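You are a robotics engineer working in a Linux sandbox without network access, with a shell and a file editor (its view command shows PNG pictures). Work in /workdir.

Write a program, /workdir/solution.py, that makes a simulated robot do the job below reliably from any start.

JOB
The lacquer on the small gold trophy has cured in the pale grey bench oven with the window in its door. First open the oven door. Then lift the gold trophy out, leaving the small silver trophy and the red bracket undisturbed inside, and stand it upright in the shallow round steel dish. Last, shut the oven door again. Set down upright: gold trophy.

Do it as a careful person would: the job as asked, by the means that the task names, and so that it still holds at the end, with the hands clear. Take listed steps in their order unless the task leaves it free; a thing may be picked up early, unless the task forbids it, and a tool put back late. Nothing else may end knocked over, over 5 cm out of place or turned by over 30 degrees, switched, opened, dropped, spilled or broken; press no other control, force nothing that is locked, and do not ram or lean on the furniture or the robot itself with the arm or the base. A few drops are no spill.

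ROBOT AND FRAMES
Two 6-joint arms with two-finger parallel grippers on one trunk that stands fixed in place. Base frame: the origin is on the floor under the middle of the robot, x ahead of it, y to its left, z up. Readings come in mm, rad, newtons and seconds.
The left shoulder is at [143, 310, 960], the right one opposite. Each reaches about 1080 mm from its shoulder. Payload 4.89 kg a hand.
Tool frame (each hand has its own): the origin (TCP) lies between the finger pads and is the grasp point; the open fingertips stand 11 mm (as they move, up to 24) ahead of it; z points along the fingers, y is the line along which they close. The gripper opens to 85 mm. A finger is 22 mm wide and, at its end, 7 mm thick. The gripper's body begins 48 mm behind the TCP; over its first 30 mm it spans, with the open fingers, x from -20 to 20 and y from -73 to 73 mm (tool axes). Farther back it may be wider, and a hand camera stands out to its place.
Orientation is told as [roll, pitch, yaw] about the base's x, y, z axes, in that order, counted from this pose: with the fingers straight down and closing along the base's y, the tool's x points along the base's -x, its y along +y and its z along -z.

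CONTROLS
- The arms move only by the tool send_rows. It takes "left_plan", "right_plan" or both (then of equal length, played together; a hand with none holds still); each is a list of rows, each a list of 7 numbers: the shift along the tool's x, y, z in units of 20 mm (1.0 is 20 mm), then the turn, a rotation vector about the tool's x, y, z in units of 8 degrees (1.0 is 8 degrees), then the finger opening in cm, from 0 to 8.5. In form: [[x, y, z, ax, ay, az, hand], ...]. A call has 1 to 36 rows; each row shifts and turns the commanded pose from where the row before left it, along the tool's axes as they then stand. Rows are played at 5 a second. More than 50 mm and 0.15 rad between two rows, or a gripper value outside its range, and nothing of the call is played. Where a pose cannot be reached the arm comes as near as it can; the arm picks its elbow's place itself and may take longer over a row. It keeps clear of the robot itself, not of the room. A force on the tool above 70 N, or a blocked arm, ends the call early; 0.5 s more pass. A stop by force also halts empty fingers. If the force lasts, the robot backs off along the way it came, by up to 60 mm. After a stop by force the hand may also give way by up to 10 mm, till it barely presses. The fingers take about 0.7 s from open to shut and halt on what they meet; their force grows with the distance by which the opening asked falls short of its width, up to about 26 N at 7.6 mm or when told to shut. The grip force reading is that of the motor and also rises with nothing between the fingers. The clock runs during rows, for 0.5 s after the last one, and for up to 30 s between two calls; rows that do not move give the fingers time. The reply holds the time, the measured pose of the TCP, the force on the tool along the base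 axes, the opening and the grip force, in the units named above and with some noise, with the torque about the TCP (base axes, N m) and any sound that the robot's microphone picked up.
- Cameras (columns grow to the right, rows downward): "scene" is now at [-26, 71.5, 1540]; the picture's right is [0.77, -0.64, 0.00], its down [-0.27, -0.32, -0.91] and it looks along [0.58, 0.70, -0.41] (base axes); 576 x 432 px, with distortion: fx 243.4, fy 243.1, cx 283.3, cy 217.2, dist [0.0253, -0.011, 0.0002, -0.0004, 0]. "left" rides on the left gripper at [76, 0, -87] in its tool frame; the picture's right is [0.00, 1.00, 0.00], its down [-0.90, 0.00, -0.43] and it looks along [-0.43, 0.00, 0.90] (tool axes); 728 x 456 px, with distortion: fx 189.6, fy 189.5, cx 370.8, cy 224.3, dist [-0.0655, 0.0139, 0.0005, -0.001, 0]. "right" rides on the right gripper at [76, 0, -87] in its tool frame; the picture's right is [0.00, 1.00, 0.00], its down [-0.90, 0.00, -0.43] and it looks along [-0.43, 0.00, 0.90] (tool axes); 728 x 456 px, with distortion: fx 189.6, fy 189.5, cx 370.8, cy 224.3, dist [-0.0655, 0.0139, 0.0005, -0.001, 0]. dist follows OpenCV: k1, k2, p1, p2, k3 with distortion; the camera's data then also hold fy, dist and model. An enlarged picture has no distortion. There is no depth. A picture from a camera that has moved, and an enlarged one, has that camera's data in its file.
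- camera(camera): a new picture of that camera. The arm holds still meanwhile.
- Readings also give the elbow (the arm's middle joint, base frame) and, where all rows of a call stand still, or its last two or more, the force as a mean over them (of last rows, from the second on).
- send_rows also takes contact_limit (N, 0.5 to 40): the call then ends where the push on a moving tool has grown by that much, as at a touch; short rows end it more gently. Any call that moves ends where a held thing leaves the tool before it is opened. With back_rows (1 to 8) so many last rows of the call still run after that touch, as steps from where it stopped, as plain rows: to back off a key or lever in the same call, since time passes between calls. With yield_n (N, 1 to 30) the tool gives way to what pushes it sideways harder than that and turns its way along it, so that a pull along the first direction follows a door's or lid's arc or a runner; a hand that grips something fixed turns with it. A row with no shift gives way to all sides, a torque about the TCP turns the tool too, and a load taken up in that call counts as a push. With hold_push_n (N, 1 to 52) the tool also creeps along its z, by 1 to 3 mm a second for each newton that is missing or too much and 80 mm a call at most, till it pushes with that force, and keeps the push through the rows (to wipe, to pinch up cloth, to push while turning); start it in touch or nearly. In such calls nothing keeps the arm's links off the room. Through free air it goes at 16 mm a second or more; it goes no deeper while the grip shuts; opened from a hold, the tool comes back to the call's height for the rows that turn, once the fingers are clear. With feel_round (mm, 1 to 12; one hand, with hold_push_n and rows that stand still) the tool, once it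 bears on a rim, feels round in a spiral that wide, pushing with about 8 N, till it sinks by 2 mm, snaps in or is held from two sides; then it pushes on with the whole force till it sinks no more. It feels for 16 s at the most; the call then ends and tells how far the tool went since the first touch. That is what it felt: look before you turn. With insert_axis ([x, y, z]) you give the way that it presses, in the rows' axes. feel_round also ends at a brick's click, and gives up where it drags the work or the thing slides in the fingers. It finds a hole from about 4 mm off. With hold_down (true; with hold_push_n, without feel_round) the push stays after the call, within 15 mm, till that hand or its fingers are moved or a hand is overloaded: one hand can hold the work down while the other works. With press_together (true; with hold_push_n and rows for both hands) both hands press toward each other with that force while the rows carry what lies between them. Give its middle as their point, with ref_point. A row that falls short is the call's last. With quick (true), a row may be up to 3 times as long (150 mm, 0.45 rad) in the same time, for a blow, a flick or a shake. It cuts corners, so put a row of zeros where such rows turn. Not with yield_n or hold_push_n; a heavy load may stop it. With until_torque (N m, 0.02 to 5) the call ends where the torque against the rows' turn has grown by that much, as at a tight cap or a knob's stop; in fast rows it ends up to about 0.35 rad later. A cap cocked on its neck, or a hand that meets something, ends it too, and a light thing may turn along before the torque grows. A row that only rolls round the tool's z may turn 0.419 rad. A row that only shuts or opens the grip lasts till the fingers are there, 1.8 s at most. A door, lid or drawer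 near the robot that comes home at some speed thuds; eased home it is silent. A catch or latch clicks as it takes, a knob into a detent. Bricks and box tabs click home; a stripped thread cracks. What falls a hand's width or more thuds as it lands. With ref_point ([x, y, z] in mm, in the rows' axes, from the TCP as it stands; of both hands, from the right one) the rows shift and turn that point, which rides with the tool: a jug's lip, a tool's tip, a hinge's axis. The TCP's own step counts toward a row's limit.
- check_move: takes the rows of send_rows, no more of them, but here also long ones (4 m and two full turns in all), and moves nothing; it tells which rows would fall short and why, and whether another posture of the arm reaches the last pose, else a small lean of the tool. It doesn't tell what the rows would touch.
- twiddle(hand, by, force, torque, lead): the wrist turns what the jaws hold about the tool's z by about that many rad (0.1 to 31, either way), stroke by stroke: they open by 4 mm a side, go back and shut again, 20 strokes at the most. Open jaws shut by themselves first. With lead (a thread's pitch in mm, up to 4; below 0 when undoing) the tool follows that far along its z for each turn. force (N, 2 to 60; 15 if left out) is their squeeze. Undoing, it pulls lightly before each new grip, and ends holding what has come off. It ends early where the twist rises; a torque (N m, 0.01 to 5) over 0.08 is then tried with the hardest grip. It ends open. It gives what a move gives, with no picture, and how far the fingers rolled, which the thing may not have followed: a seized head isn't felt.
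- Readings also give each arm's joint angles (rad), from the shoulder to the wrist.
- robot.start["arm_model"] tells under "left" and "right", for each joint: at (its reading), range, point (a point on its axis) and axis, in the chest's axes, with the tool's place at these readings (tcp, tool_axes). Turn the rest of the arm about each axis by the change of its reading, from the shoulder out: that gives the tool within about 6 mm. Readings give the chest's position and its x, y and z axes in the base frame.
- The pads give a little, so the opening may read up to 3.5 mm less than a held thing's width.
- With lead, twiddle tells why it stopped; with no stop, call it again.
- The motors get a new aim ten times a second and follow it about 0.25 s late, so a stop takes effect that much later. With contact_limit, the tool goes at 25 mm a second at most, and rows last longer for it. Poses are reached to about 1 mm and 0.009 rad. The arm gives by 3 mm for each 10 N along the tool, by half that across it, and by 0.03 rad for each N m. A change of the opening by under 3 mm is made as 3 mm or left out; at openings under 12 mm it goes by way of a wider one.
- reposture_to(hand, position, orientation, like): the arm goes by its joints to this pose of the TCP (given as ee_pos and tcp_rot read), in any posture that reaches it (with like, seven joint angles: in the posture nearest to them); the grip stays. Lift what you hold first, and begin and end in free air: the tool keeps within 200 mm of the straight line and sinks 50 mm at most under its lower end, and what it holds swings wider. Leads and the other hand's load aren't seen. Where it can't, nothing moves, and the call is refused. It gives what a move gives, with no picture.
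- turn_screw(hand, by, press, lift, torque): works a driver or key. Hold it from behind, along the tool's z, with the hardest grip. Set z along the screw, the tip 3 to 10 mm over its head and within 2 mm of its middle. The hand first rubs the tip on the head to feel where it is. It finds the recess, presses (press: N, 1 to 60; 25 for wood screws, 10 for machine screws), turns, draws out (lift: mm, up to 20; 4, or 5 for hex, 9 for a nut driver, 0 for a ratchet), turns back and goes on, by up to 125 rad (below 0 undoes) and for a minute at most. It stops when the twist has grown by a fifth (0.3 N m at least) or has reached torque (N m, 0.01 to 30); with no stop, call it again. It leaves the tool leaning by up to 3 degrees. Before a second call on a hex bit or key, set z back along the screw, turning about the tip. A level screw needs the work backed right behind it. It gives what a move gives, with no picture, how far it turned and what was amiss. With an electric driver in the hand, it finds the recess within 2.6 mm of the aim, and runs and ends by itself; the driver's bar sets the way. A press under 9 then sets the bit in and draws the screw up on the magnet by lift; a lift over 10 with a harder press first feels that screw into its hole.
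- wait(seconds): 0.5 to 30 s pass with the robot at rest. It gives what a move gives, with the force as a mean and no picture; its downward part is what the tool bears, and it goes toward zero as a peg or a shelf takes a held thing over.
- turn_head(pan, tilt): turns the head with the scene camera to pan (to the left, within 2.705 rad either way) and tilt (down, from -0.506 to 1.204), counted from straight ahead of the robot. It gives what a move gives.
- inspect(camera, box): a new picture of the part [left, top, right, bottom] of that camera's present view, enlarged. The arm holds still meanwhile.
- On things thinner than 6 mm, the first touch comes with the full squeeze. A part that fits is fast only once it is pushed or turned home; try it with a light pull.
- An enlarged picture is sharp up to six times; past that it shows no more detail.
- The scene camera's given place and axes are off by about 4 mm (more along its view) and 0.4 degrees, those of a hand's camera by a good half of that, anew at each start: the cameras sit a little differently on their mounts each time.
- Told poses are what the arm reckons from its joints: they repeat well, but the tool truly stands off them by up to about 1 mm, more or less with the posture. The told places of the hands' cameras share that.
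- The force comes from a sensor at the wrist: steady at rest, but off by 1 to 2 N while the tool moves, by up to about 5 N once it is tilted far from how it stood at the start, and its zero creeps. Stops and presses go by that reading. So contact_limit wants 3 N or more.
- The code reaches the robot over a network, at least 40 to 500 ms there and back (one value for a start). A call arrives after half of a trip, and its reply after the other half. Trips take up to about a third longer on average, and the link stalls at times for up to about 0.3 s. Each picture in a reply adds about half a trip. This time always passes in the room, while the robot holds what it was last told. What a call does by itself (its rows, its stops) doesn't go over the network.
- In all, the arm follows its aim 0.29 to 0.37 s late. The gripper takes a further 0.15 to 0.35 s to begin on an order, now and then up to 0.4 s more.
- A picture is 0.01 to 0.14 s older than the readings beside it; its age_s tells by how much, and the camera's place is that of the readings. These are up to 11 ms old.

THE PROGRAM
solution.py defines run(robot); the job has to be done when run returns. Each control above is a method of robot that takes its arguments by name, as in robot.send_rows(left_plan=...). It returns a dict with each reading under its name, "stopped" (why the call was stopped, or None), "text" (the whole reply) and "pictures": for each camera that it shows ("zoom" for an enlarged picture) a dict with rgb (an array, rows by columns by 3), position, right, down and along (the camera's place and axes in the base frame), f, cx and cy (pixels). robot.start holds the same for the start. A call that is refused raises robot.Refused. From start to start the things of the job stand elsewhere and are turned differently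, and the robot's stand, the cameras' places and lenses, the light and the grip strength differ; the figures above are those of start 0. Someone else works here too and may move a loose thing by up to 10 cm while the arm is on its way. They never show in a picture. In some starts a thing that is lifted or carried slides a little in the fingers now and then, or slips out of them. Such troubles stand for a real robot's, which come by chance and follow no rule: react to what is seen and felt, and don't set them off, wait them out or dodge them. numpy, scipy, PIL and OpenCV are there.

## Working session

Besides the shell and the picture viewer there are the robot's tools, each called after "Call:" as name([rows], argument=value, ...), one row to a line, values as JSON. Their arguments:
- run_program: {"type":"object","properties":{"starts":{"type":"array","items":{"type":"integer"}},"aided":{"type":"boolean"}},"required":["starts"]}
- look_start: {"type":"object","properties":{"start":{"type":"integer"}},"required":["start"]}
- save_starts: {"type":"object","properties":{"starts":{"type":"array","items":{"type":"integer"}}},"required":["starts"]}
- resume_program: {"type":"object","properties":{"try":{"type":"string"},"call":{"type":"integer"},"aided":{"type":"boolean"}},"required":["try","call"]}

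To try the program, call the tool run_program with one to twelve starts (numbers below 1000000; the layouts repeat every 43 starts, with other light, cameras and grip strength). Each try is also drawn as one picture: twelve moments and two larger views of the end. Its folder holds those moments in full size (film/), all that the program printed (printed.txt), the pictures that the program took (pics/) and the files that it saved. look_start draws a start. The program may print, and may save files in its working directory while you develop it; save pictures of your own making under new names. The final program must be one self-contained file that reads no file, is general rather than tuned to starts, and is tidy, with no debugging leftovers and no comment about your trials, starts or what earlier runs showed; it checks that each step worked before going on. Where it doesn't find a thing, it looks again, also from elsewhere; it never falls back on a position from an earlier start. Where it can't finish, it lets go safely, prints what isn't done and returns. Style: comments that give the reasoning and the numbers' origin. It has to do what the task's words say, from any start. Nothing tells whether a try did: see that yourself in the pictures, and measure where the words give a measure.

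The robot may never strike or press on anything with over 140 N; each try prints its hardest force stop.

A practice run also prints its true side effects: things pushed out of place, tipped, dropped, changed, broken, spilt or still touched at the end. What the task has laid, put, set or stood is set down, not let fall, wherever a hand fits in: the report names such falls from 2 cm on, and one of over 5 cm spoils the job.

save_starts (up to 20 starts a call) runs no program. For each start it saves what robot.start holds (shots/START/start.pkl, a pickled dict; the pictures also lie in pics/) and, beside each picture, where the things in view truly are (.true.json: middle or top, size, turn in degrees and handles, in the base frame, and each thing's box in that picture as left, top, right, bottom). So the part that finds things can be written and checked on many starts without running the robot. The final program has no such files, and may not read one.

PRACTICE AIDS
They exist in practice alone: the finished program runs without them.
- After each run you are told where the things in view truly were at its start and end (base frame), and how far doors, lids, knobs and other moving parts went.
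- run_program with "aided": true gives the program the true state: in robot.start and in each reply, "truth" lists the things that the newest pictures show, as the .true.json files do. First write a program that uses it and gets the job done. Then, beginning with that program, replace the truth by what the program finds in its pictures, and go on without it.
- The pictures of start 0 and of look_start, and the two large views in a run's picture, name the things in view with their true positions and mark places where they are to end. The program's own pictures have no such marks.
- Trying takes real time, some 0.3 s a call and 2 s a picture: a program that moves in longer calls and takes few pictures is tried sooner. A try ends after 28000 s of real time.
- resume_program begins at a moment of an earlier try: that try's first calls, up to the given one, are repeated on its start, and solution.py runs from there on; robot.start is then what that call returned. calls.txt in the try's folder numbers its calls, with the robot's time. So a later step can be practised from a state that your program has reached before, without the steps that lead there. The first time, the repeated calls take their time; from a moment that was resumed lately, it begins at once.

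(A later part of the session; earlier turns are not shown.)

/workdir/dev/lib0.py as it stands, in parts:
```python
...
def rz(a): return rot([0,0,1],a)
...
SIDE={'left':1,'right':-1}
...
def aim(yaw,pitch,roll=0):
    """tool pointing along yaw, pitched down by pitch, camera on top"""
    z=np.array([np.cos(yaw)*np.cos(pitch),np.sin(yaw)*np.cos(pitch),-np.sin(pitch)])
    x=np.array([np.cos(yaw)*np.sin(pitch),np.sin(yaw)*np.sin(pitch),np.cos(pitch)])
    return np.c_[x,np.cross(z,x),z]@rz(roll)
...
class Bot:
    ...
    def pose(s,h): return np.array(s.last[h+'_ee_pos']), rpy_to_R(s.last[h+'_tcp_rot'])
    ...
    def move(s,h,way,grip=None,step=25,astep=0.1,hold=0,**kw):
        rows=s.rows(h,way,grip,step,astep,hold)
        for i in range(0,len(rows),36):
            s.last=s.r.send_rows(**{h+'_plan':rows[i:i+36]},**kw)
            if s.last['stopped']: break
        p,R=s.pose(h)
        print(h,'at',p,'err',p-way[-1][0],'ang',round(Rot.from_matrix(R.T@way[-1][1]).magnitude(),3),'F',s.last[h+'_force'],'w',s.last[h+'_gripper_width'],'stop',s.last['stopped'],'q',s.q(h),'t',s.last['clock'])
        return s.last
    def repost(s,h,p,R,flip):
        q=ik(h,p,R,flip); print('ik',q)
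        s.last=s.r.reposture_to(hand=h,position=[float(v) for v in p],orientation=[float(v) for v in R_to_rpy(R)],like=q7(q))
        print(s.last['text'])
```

View /workdir/runs/004_start1/film.png

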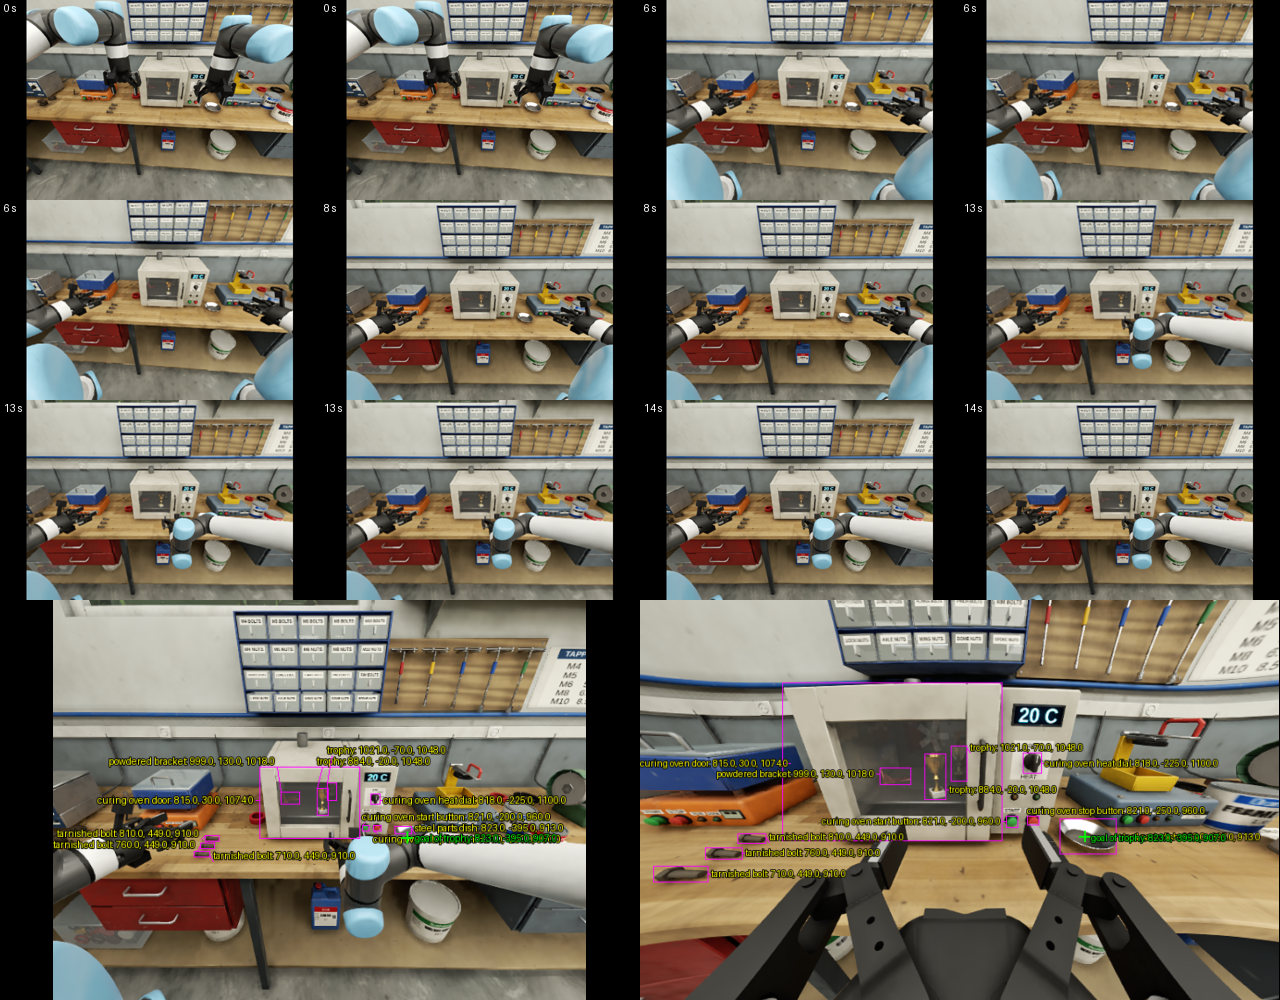

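View /workdir/runs/004_start1/pics/006_zoom.png

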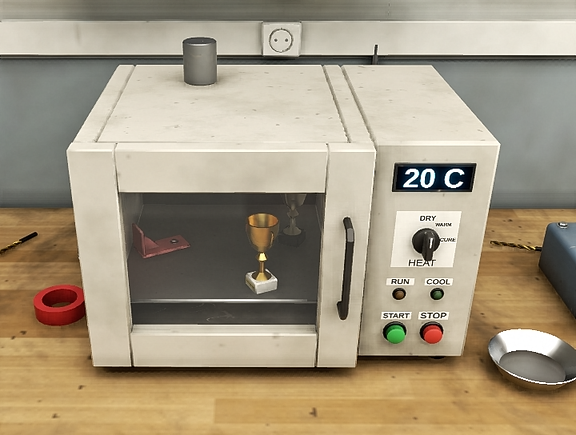

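View /workdir/runs/004_start1/pics/012_zoom.png

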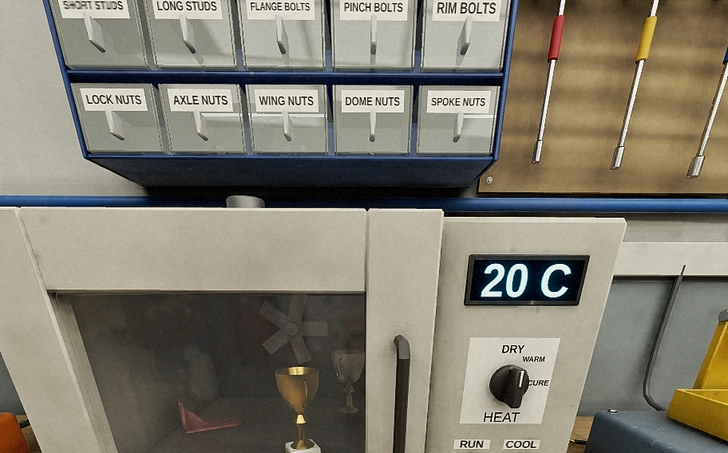

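View /workdir/runs/004_start1/pics/007_zoom.png

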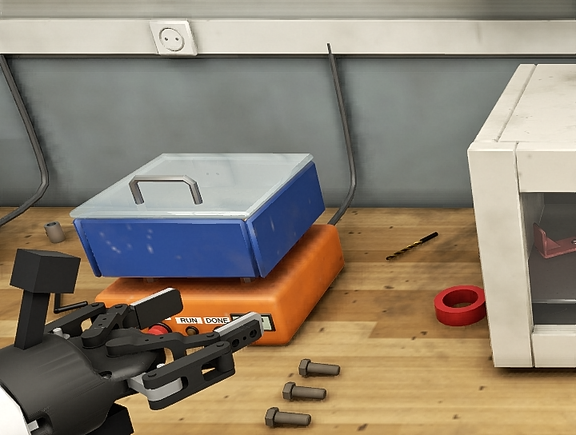

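```bash
cd /workdir; cat > dev/x2.py <<'E'
def run(robot):
    B=Bot(robot)
    door=[t for t in robot.start['truth'] if t['name']=='curing oven door'][0]
    piv=np.array(door['pivot'],float)
    d=np.radians
    B.repost('left',piv+[-250,-100,250],aim(-0.2,0.0),-1)
    B.repost('right',piv+[-300,-600,250],aim(0.3,0.0),-1)
    robot.turn_head(pan=0.0,tilt=0.5)
    H=lambda a: piv+rz(-a)@np.array([-36,-330,180.])
    B.move('left',[(H(0)+[-100,10,0],aim(-0.1,0))],grip=5)
    robot.camera(camera='left')
    robot.inspect(camera='left',box=[270,60,470,260])
    B.move('left',[(H(0),aim(-0.1,0))],step=10,contact_limit=8)
    B.move('left',[(H(0),aim(-0.1,0))],grip=0,hold=4)
    print(B.last['text'])
    robot.camera(camera='left')
    yaw=lambda a: -0.1-0.35*min(a/d(50),1)
    a0=0
    for a1 in [0.5,1,1.5,2,3,5,10,20,30,45,60,75,90,100]:
        aa=np.linspace(d(a0),d(a1),int((a1-a0)/3)+2)[1:]
        r=B.move('left',[(H(a),aim(yaw(a),0)) for a in aa])
        print(a1,r['left_gripper_force'],[l for l in r['text'].split('\n') if 'sound' in l or 'hear' in l],[t['now'] for t in r.get('truth',[]) if 'door' in t['name']])
        if r['stopped']: print(r['text']);break
        a0=a1
    print(r['text'], r.keys())
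    robot.camera(camera='left')
    robot.inspect(camera='scene',box=[200,130,400,280])
    robot.inspect(camera='scene',box=[100,130,300,330])
    for P,y in [([-200,-200,200],0),([-120,-180,130],0),([-200,-400,200],0.5),([-100,-180,200],0)]:
        B.move('right',[(piv+P,aim(y,0))])
        robot.camera(camera='right')
        robot.inspect(camera='right',box=[160,0,570,260])
E
cat dev/lib0.py dev/x2.py > solution.py
```

```text
(no output)
```

Call:
run_program(starts=[1], aided=true)

```text
start 1: the program ran to its end; ended at 58 s after 38 calls; force stops 0; side effects: oven door is still touched; picture: runs/005_start1/film.png
truly, at the start (base frame, mm): curing oven door middle [815.0, 30.0, 1074.0], turned to 0.0 degrees (shut 0.0, open 110.0); trophy middle [884.0, -20.0, 1048.0], turned -155.0 degrees; steel parts dish middle [823.0, -395.0, 913.0], turned 85.0 degrees; trophy middle [1021.0, -70.0, 1048.0], turned 153.0 degrees; powdered bracket middle [999.0, 130.0, 1018.0], turned -60.0 degrees; curing oven heat dial middle [818.0, -225.0, 1100.0], turned to 0.0 degrees (shut 0.0, open 90.0)
truly, at the end (base frame, mm): curing oven door middle [623.0, 229.0, 1074.0], turned to 100.0 degrees (shut 0.0, open 110.0); trophy middle [884.0, -20.0, 1048.0], turned -155.0 degrees; steel parts dish middle [823.0, -395.0, 913.0], turned 85.0 degrees; trophy middle [1021.0, -70.0, 1048.0], turned 153.0 degrees; powdered bracket middle [999.0, 130.0, 1018.0], turned -60.0 degrees; curing oven heat dial middle [818.0, -225.0, 1100.0], turned to 0.0 degrees (shut 0.0, open 90.0); curing oven start button middle [821.0, -200.0, 960.0], slid to -0.0 (shut 0.0, open 5.0); tarnished bolt middle [710.0, 449.0, 910.0], turned -90.0 degrees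; curing oven stop button middle [821.0, -250.0, 960.0], slid to -0.0 (shut 0.0, open 5.0); tarnished bolt middle [760.0, 449.0, 910.0], turned -90.0 degrees; tarnished bolt middle [810.0, 449.0, 910.0], turned -90.0 degrees; tape roll middle [966.0, 290.0, 913.0], turned 72.0 degrees; curing oven fan middle [1148.0, 30.0, 1120.0], turned to 0.0 degrees (shut 0.0, open 360.0)
truly, parts that move: curing oven door turns from 0 (shut) to 110 (open) degrees: 0 at the start, 0 to 100.1 on the way, 100 at the end; curing oven heat dial turns from 0 (shut) to 90 (open) degrees: 0 at the start, 0 to 0 on the way, 0 at the end; curing oven stop button slides from 0 (shut) to 5 (open) mm: -0 at the start, -0 to -0 on the way, -0 at the end; curing oven start button slides from 0 (shut) to 5 (open) mm: -0 at the start, -0 to -0 on the way, -0 at the end; paint shaker start button slides from 0 (shut) to 5 (open) mm: -0 at the start, -0 to -0 on the way, -0 at the end; curing oven fan turns from 0 (shut) to 360 (open) degrees: 0 at the start, 0 to 0 on the way, 0 at the end
  ] ang 0.002 F [9.1, 4.0, 2.3] w 9.2 stop None q [ 0.403 -0.087  2.204  0.548 -1.527  0.   ] t 35.8
60 37.6 [] [59.9]
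left at [ 474.9  158.8 1079.7] err [-0.027 -0.563 -0.3  ] ang 0.002 F [9.8, 1.5, 2.0] w 9.5 stop None q [ 0.106 -0.323  2.381  0.49  -1.227  0.   ] t 37.8
75 37.2 [] [74.9]
left at [ 471.5  245.4 1079.8] err [-1.5 -0.6 -0.2] ang 0.001 F [7.2, -0.9, 1.3] w 9.5 stop None q [-0.37  -0.506  2.475  0.4   -0.749  0.   ] t 39.9
90 37.8 [] [89.7]
left at [ 482.3  303.7 1079.7] err [-1.965  0.943 -0.3  ] ang 0.003 F [-1.9, 1.2, -1.2] w 9.5 stop None q [-0.661 -0.508  2.475  0.4   -0.456  0.002] t 41.6
100 37.7 [] [100.0]
clock: 41.6
left_ee_pos: [482.3, 303.7, 1079.7]
left_tcp_rot: [2.295, 1.571, -1.3]
left_force: [-1.9, 1.2, -1.2]
left_ft_torque: [0.09, 0.24, -0.4]
left_gripper_width: 9.5
left_gripper_force: 37.7
left_joint angles: [-0.661, -0.508, 0.0, 2.475, 0.4, -0.456, 0.002]
left_elbow: [-99.0, 288.0, 1331.8]
right_ee_pos: [503.2, -390.0, 1150.2]
right_tcp_rot: [-2.421, 1.571, 1.025]
right_force: [-4.5, 2.5, 1.8]
right_ft_torque: [-0.19, 0.27, -0.6]
right_gripper_width: 85.3
right_gripper_force: 0.1
right_joint angles: [-0.867, -0.531, 0.0, 2.299, 0.201, -0.4, 0.003]
right_elbow: [-74.0, -252.0, 1327.0]
left joints allow a turn about the tool's z of: [2.967, -2.967]
chest position: [0.1, 0.1, 960.0]
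chest axes: [[1.0, 0.0, -0.0001], [0.0, 1.0, -0.0001], [0.0001, 0.0001, 1.0]]
head pan, tilt: [0.0, 0.499] dict_keys(['stopped', 'text', 'clock', 'left_ee_pos', 'left_tcp_rot', 'left_force', 'left_ft_torque', 'left_gripper_width', 'left_gripper_force', 'left_joint angles', 'left_elbow', 'right_ee_pos', 'right_tcp_rot', 'right_force', 'right_ft_torque', 'right_gripper_width', 'right_gripper_force', 'right_joint angles', 'right_elbow', "left joints allow a turn about the tool's z of", 'chest position', 'chest axes', 'head pan, tilt', 'truth', 'pictures'])
right at [ 604.6   10.  1099.5] err [ 1.6  0.  -0.5] ang 0.007 F [-4.1, 2.0, 0.2] w 85.3 stop None q [ 0.703  0.363  1.62   0.408 -2.281  0.003] t 47.1
right at [ 683.3   29.7 1030.3] err [ 0.3 -0.3  0.3] ang 0.002 F [-4.6, 2.1, 0.5] w 85.3 stop None q [ 0.637  0.571  1.497  0.496 -2.208  0.003] t 49.8
right at [ 602.9 -189.9 1100.1] err [-0.1  0.1  0.1] ang 0.006 F [-5.1, 2.8, 2.8] w 85.3 stop None q [-0.059 -0.054  2.117  0.497 -1.014 -0.002] t 53.5
right at [ 703.2   30.9 1100. ] err [0.2 0.9 0. ] ang 0.008 F [-5.0, 1.8, 0.7] w 85.3 stop None q [ 0.618  0.534  1.36   0.316 -2.185  0.002] t 57.2
```

```bash
cd /workdir; grep -E "^(left at|[0-9.]+ [0-9])" runs/005_start1/printed.txt | cut -c1-170; ls runs/005_start1/pics/*.png
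```

```text
left at [ 666.8 -109.7 1080.2] err [-0.2  0.3  0.2] ang 0.004 F [0.7, 1.2, 2.1] w 50.3 stop None q [ 0.73   0.6    1.309  0.339 -2.204 -0.002] t 12.4
left at [ 767.4 -119.8 1080.5] err [0.4 0.2 0.5] ang 0.001 F [0.2, 0.9, 1.8] w 50.3 stop None q [ 0.642  0.782  0.998  0.209 -2.115 -0.002] t 18.2
left at [ 767.5 -120.  1080.1] err [0.5 0.  0.1] ang 0.003 F [1.5, 1.0, 2.3] w 9.5 stop None q [ 0.641  0.78   1.004  0.213 -2.108 -0.002] t 20.1
left at [ 767.3 -120.  1080.1] err [ 3.178 -0.327  0.1  ] ang 0.001 F [8.3, 0.0, 2.1] w 9.5 stop None q [ 0.641  0.778  1.004  0.213 -2.11   0.   ] t 21.5
0.5 37.7 [] [0.0]
left at [ 766.8 -120.  1080.2] err [ 5.554 -0.679  0.2  ] ang 0.004 F [23.8, -6.5, 1.8] w 9.5 stop None q [ 0.641  0.773  1.016  0.22  -2.101 -0.002] t 22.6
1 37.4 [] [0.1]
left at [ 750.3 -117.8 1080. ] err [-8.074  1.145  0.   ] ang 0.005 F [2.1, 0.3, 1.6] w 9.5 stop None q [ 0.649  0.738  1.077  0.246 -2.105 -0.002] t 23.7
1.5 37.4 [] [2.9]
left at [ 755.5 -118.5 1080.1] err [-0.005  0.043  0.1  ] ang 0.009 F [0.5, 1.5, 2.4] w 9.5 stop None q [ 0.649  0.754  1.049  0.232 -2.115  0.   ] t 24.8
2 37.9 [] [2.1]
left at [ 749.5 -117.5 1080.2] err [-0.278  0.164  0.2  ] ang 0.004 F [2.3, 3.0, 1.8] w 9.5 stop None q [ 0.648  0.733  1.086  0.25  -2.094 -0.002] t 25.9
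3 38.1 [] [3.1]
left at [ 738.2 -115.8 1080. ] err [-0.176 -0.193  0.   ] ang 0.004 F [2.0, 1.1, 3.2] w 9.5 stop None q [ 0.651  0.705  1.131  0.26  -2.084  0.003] t 26.9
5 37.6 [] [5.1]
left at [ 710.2 -108.8 1080.2] err [-0.043 -0.065  0.2  ] ang 0.001 F [2.2, 3.3, 3.8] w 9.5 stop None q [ 0.658  0.634  1.253  0.316 -2.059  0.002] t 28.2
10 37.6 [] [10.1]
left at [ 656.8  -87.7 1080. ] err [0.496 0.086 0.   ] ang 0.002 F [3.1, 3.2, 4.1] w 9.5 stop None q [ 0.66   0.492  1.482  0.405 -1.988  0.002] t 29.9
20 37.6 [] [20.1]
left at [ 606.7  -57.2 1080.1] err [-0.123  0.588  0.1  ] ang 0.004 F [3.3, 3.6, 4.2] w 9.2 stop None q [ 0.644  0.353  1.691  0.471 -1.908  0.   ] t 31.6
30 37.9 [] [30.3]
left at [ 545.3    2.  1079.9] err [ 1.101 -0.111 -0.1  ] ang 0.001 F [8.3, 6.0, 3.2] w 9.2 stop None q [ 0.555  0.133  1.976  0.536 -1.712  0.   ] t 33.6
45 38.0 [] [45.1]
left at [ 500.2   75.  1079.8] err [ 0.988 -1.177 -0.2  ] ang 0.002 F [9.1, 4.0, 2.3] w 9.2 stop None q [ 0.403 -0.087  2.204  0.548 -1.527  0.   ] t 35.8
60 37.6 [] [59.9]
left at [ 474.9  158.8 1079.7] err [-0.027 -0.563 -0.3  ] ang 0.002 F [9.8, 1.5, 2.0] w 9.5 stop None q [ 0.106 -0.323  2.381  0.49  -1.227  0.   ] t 37.8
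75 37.2 [] [74.9]
left at [ 471.5  245.4 1079.8] err [-1.5 -0.6 -0.2] ang 0.001 F [7.2, -0.9, 1.3] w 9.5 stop None q [-0.37  -0.506  2.475  0.4   -0.749  0.   ] t 39.9
90 37.8 [] [89.7]
left at [ 482.3  303.7 1079.7] err [-1.965  0.943 -0.3  ] ang 0.003 F [-1.9, 1.2, -1.2] w 9.5 stop None q [-0.661 -0.508  2.475  0.4   -0.456  0.002] t 41.6
100 37.7 [] [100.0]
runs/005_start1/pics/000_left.png
runs/005_start1/pics/000_right.png
runs/005_start1/pics/000_scene.png
runs/005_start1/pics/006_left.png
runs/005_start1/pics/007_zoom.png
runs/005_start1/pics/012_left.png
runs/005_start1/pics/031_left.png
runs/005_start1/pics/032_zoom.png
runs/005_start1/pics/033_zoom.png
runs/005_start1/pics/036_right.png
runs/005_start1/pics/037_zoom.png
runs/005_start1/pics/039_right.png
runs/005_start1/pics/040_zoom.png
runs/005_start1/pics/043_right.png
runs/005_start1/pics/044_zoom.png
runs/005_start1/pics/046_right.png
runs/005_start1/pics/047_zoom.png
```

View /workdir/runs/005_start1/film.png

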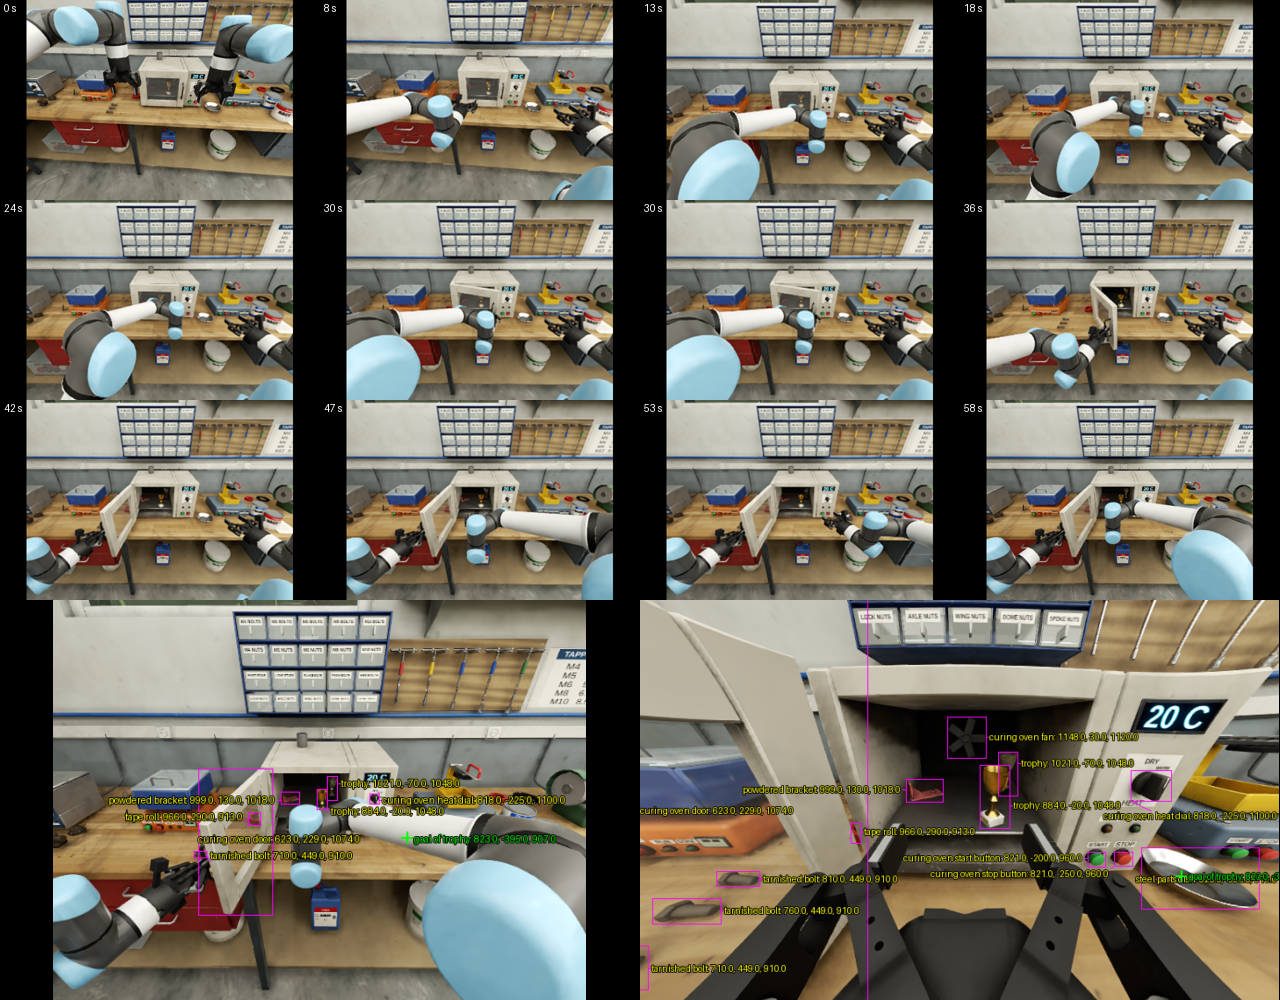

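View /workdir/runs/005_start1/pics/032_zoom.png

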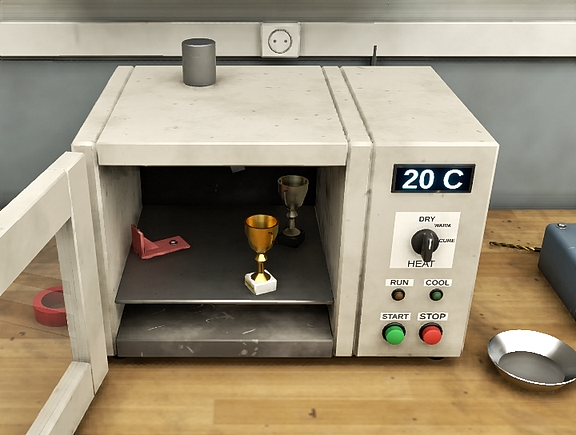

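View /workdir/runs/005_start1/pics/040_zoom.png

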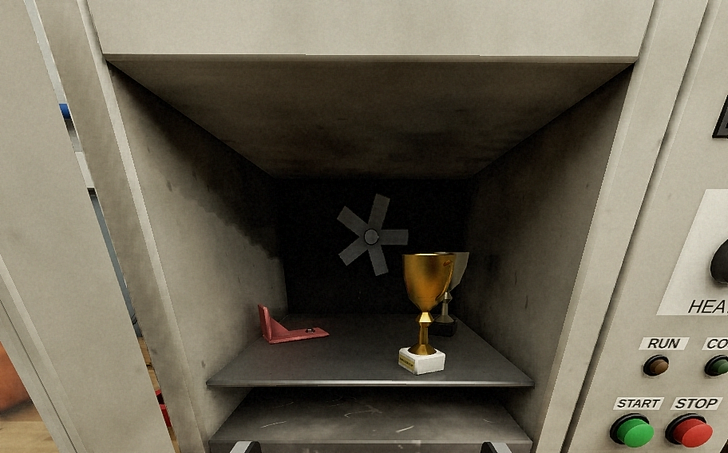

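View /workdir/runs/005_start1/pics/044_zoom.png

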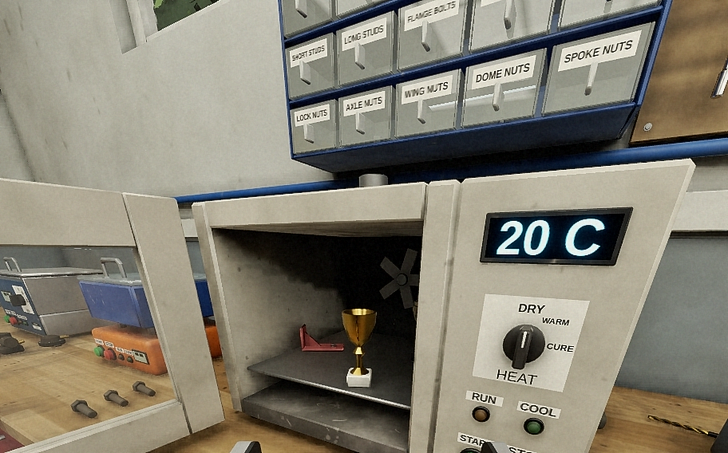

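View /workdir/runs/005_start1/pics/033_zoom.png

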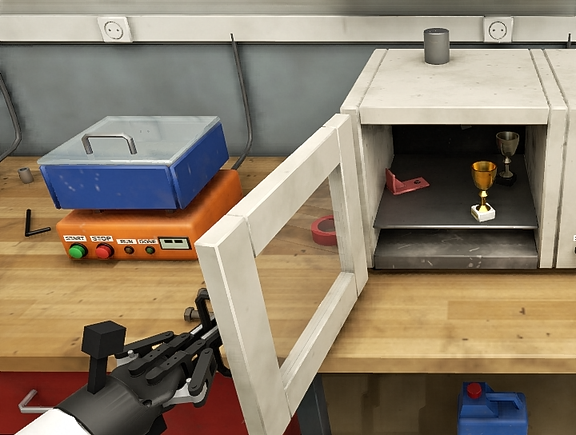

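```bash
cd /workdir; cat > dev/cam.py <<'E'
import json,cv2,numpy as np
np.set_printoptions(precision=1,suppress=True,linewidth=160)
def load(path):
    c=json.load(open(path+'.json'))
    for k in ('position','right','down','along','dist'):
        if k in c: c[k]=np.array(c[k],float)
    c['rgb']=cv2.imread(path+'.png')[:,:,::-1].copy()
    return c
def ray(c,u,v):
    x=np.array([(u-c['cx'])/c['f'],(v-c['cy'])/c.get('fy',c['f'])])
    if 'dist' in c:
        x=cv2.undistortPointsIter(x.reshape(1,1,2),np.eye(3),c['dist'],None,None,(3,50,1e-9)).ravel()
    d=x[0]*c['right']+x[1]*c['down']+c['along']
    return d/np.linalg.norm(d)
def proj(c,P):
    P=np.atleast_2d(P)-c['position']
    X=np.c_[P@c['right'],P@c['down'],P@c['along']]
    K=np.array([[c['f'],0,c['cx']],[0,c.get('fy',c['f']),c['cy']],[0,0,1]])
    return cv2.projectPoints(X,np.zeros(3),np.zeros(3),K,c.get('dist',np.zeros(5)))[0].reshape(-1,2)
def tri(obs):
    A=np.zeros((3,3));b=np.zeros(3)
    for c,u,v in obs:
        d=ray(c,u,v);M=np.eye(3)-np.outer(d,d);A+=M;b+=M@c['position']
    X=np.linalg.solve(A,b)
    return X,[float(np.round(np.linalg.norm(np.cross(X-c['position'],ray(c,u,v))),1)) for c,u,v in obs]
def plane(c,u,v,ax,val):
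    d=ray(c,u,v);t=(val-c['position'][ax])/d[ax];return c['position']+t*d
E
cat > dev/m1.py <<'E'
import sys; sys.path.insert(0,'dev')
from cam import *
P=np.array([803,210,900.])
r='runs/005_start1/pics/'
a=load(r+'032_zoom');b=load(r+'040_zoom');c=load(r+'044_zoom');s=load('runs/004_start1/pics/006_zoom');h=load('runs/004_start1/pics/012_zoom')
for n,o in dict(
 openTL=[(a,99,165),(b,104,56),(c,210,227)],
 openTR=[(a,346,165),(b,638,57),(c,424,218)],
 shelfL=[(a,115,301),(b,207,382),(c,247,367)],
 shelfR=[(a,333,301),(b,535,383)],
 panelTR=[(a,500,143),(c,696,163),(h,627,219)],
 dispTL=[(a,393,164),(c,486,213),(h,469,255)],
 dispBR=[(a,472,193),(c,615,266),(h,580,305)],
 green=[(a,394,335),(b,637,434)],
 red=[(a,432,335),(b,699,434)],
 backTL=[(b,272,176)],
).items():
    if len(o)>1:
        X,e=tri(o);print(n,X-P,e)
print('back',plane(b,272,176,1,210-30)-P,plane(b,470,176,1,210-330)-P)
for n,(u,v) in dict(doorTL=(67,151),doorTR=(377,151),doorBL=(93,367),doorBR=(356,367),winTL=(118,192),winTR=(326,192),winBL=(131,334),winBR=(316,334)).items():
    print(n,plane(s,u,v,0,803)-P)
for n,(u,v) in dict(doorTR=(443,210),winTL=(47,290),winTR=(366,291)).items():
    print('h',n,plane(h,u,v,0,803)-P)
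for n,(u,v) in dict(htop=(348,218),hbot=(342,318)).items():
    print(n,plane(s,u,v,0,803-30)-P)
for n,(u,v) in dict(backL=(119,65),backR=(431,65),panelTR=(500,143)).items():
    print(n,plane(s,u,v,2,1240)-P)
print('sill',plane(a,118,340,0,833)-P,plane(a,118,357,0,833)-P, plane(a,464,356,0,833)-P)
e=load(r+'033_zoom')
print('bench edge',plane(e,450,358,2,900)-P,plane(e,50,358,2,900)-P,plane(e,450,372,0,803-170)-P,'wall',plane(e,300,157,2,900)-P)
for n,(u,v) in dict(cupL=(402,254),cupR=(454,254),cupmidL=(404,285),cupmidR=(450,285),cupbot=(426,312),knobL=(419,321),knobR=(433,321),stemL=(422,335),stemR=(428,335),footL=(413,352),footR=(436,352)).items():
    print(n,plane(b,u,v,0,884)-P)
E
python3 dev/m1.py; python3 - <<'E'
import cv2,numpy as np
r='/workdir/runs/005_start1/pics/'
a=cv2.imread(r+'040_zoom.png')[230:390,370:490]
b=cv2.imread(r+'007_zoom.png');c=cv2.imread(r+'012_left.png')
a=cv2.resize(a,None,fx=5.7,fy=5.7,interpolation=cv2.INTER_CUBIC)
print(a.shape,b.shape,c.shape)
o=np.zeros((912,684+728,3),np.uint8);o[:,:684]=a;o[:b.shape[0],684:684+b.shape[1]]=b;o[456:,684:]=c
cv2.imwrite('/workdir/dev/v.png',o)
E
```

```text
openTL [ 25.  -36.3 301.3] [5.7, 3.8, 2.2]
openTR [  30.9 -332.4  302.3] [5.6, 2.7, 3.6]
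shelfL [ 38.8 -38.9 100.5] [3.8, 3.7, 1.6]
shelfR [  70.1 -340.1   84. ] [0.4, 0.4]
panelTR [  40.5 -515.4  328.3] [7.1, 4.9, 2.3]
dispTL [  27.4 -387.5  303.6] [6.8, 3.5, 3.4]
dispBR [  31.6 -488.6  265.4] [7.2, 5.2, 2.2]
green [  30.2 -421.2   52.4] [1.9, 1.9]
red [  25.7 -471.9   55.6] [1.9, 1.9]
back [343.7 -30.  299.4] [ 362.6 -330.   302.4]
doorTL [  0.   -9.3 331.7]
doorTR [   0.  -366.7  331.9]
doorBL [ 0.  -9.5 21.4]
doorBR [   0.  -366.1   21.8]
winTL [  0.  -64.  280.2]
winTR [   0.  -310.9  280.3]
winBL [  0.  -64.9  75.8]
winBR [   0.  -309.2   76. ]
h doorTR [   0.  -355.4  327.7]
h winTL [  0.  -54.8 276.3]
h winTR [   0.  -300.8  275.7]
htop [ -30.  -334.5  260.7]
hbot [ -30.  -336.8  121.4]
backL [357.6 -17.6 340. ]
backR [ 358.3 -509.5  340. ]
panelTR [   4.6 -508.5  340. ]
sill [ 30.  -42.1  46.4] [ 30.  -39.8  17.6] [  30.  -521.9   19.4]
bench edge [-174.2 -182.9    0. ] [-174.3  432.1    0. ] [-170.  -182.2  -34.3] wall [551.2 241.1   0. ]
cupL [  81.  -205.1  199.6]
cupR [  81.  -249.6  199.6]
cupmidL [  81.  -207.9  174.4]
cupmidR [  81.  -248.9  174.4]
cupbot [  81.  -229.3  150.6]
knobL [  81.  -223.4  142.3]
knobR [  81.  -236.5  142.3]
stemL [  81.  -227.2  129. ]
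stemR [  81.  -232.9  129. ]
footL [  81.  -219.5  112. ]
footR [  81.  -242.1  112. ]
(912, 684, 3) (453, 728, 3) (456, 728, 3)
```

View /workdir/dev/v.png

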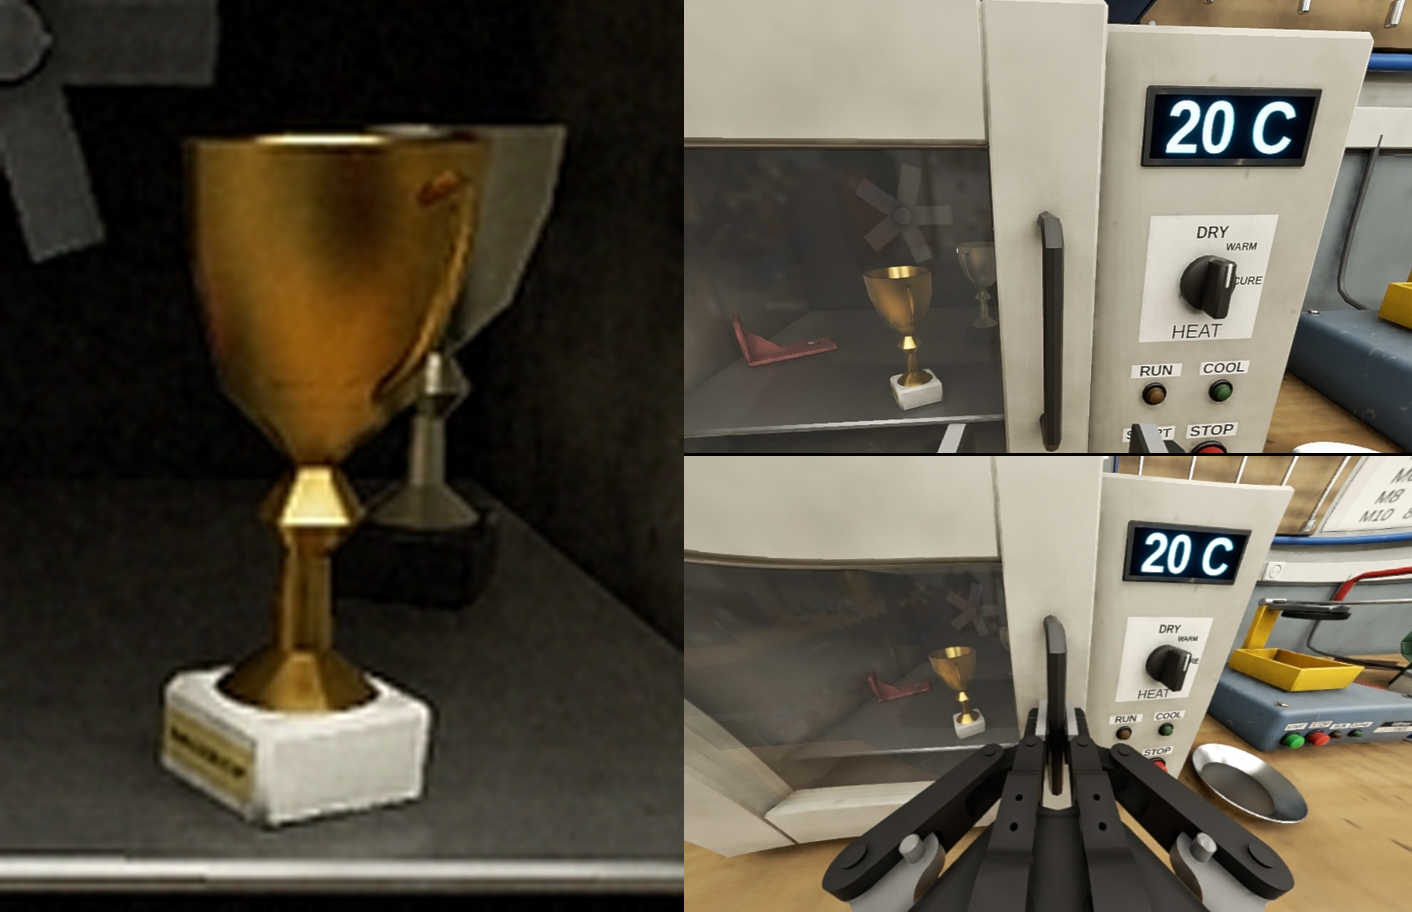

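```bash
cd /workdir; cat > dev/x3.py <<'E'
import json
def proj(c,P):
    import cv2
    P=np.atleast_2d(P)-c['position']
    X=np.c_[P@c['right'],P@c['down'],P@c['along']]
    K=np.array([[c['f'],0,c['cx']],[0,c.get('fy',c['f']),c['cy']],[0,0,1]])
    return cv2.projectPoints(X,np.zeros(3),np.zeros(3),K,np.array(c.get('dist',np.zeros(5)),float))[0].reshape(-1,2)
def zoom(robot,cam,pic,P):
    uv=proj(pic,P); h,w=pic['rgb'].shape[:2]
    b=np.clip([*uv.min(0),*uv.max(0)],0,[w,h,w,h])
    try: return robot.inspect(camera=cam,box=[int(v) for v in b])
    except robot.Refused as e: print('refused',e)
def run(robot):
    B=Bot(robot)
    door=[t for t in robot.start['truth'] if t['name']=='curing oven door'][0]
    piv=np.array(door['pivot'],float); dd=np.array(door['handles'][0])-piv
    ang=np.arctan2(dd[1],dd[0])-np.arctan2(-330,-36); ang=np.radians(round(np.degrees(ang)/15)*15)
    W=lambda p: piv+np.array(p,float)@rz(ang).T
    for h in SIDE:
        p,R=B.pose(h)
        B.move(h,[([380,SIDE[h]*260,1380],R)],step=45)
    for h in SIDE:
        B.repost(h,[450,SIDE[h]*260,1350],aim(0,0.3),-1)
    front=W([[x,y,z] for x in (0,30) for y in (30,-540) for z in (-10,350)])
    for c in ['scene','left','right']:
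        r=robot.camera(camera=c)
        r=zoom(robot,c,r['pictures'][c],front)
    h='left' if ang>0.3 or ang<-0.3 else 'right'
    h='left' if ang>0.3 else 'right'
    yaw=ang+(0.3 if ang<-0.3 else 0)
    B.move(h,[(W([-190,-270,230]),aim(yaw,0))],step=45)
    r=robot.camera(camera=h)
    r=zoom(robot,h,r['pictures'][h],front)
    json.dump(dict(piv=list(piv),ang=ang,truth=r['truth']),open('truth.json','w'))
E
cat dev/lib0.py dev/x3.py > solution.py
```

```text
(no output)
```

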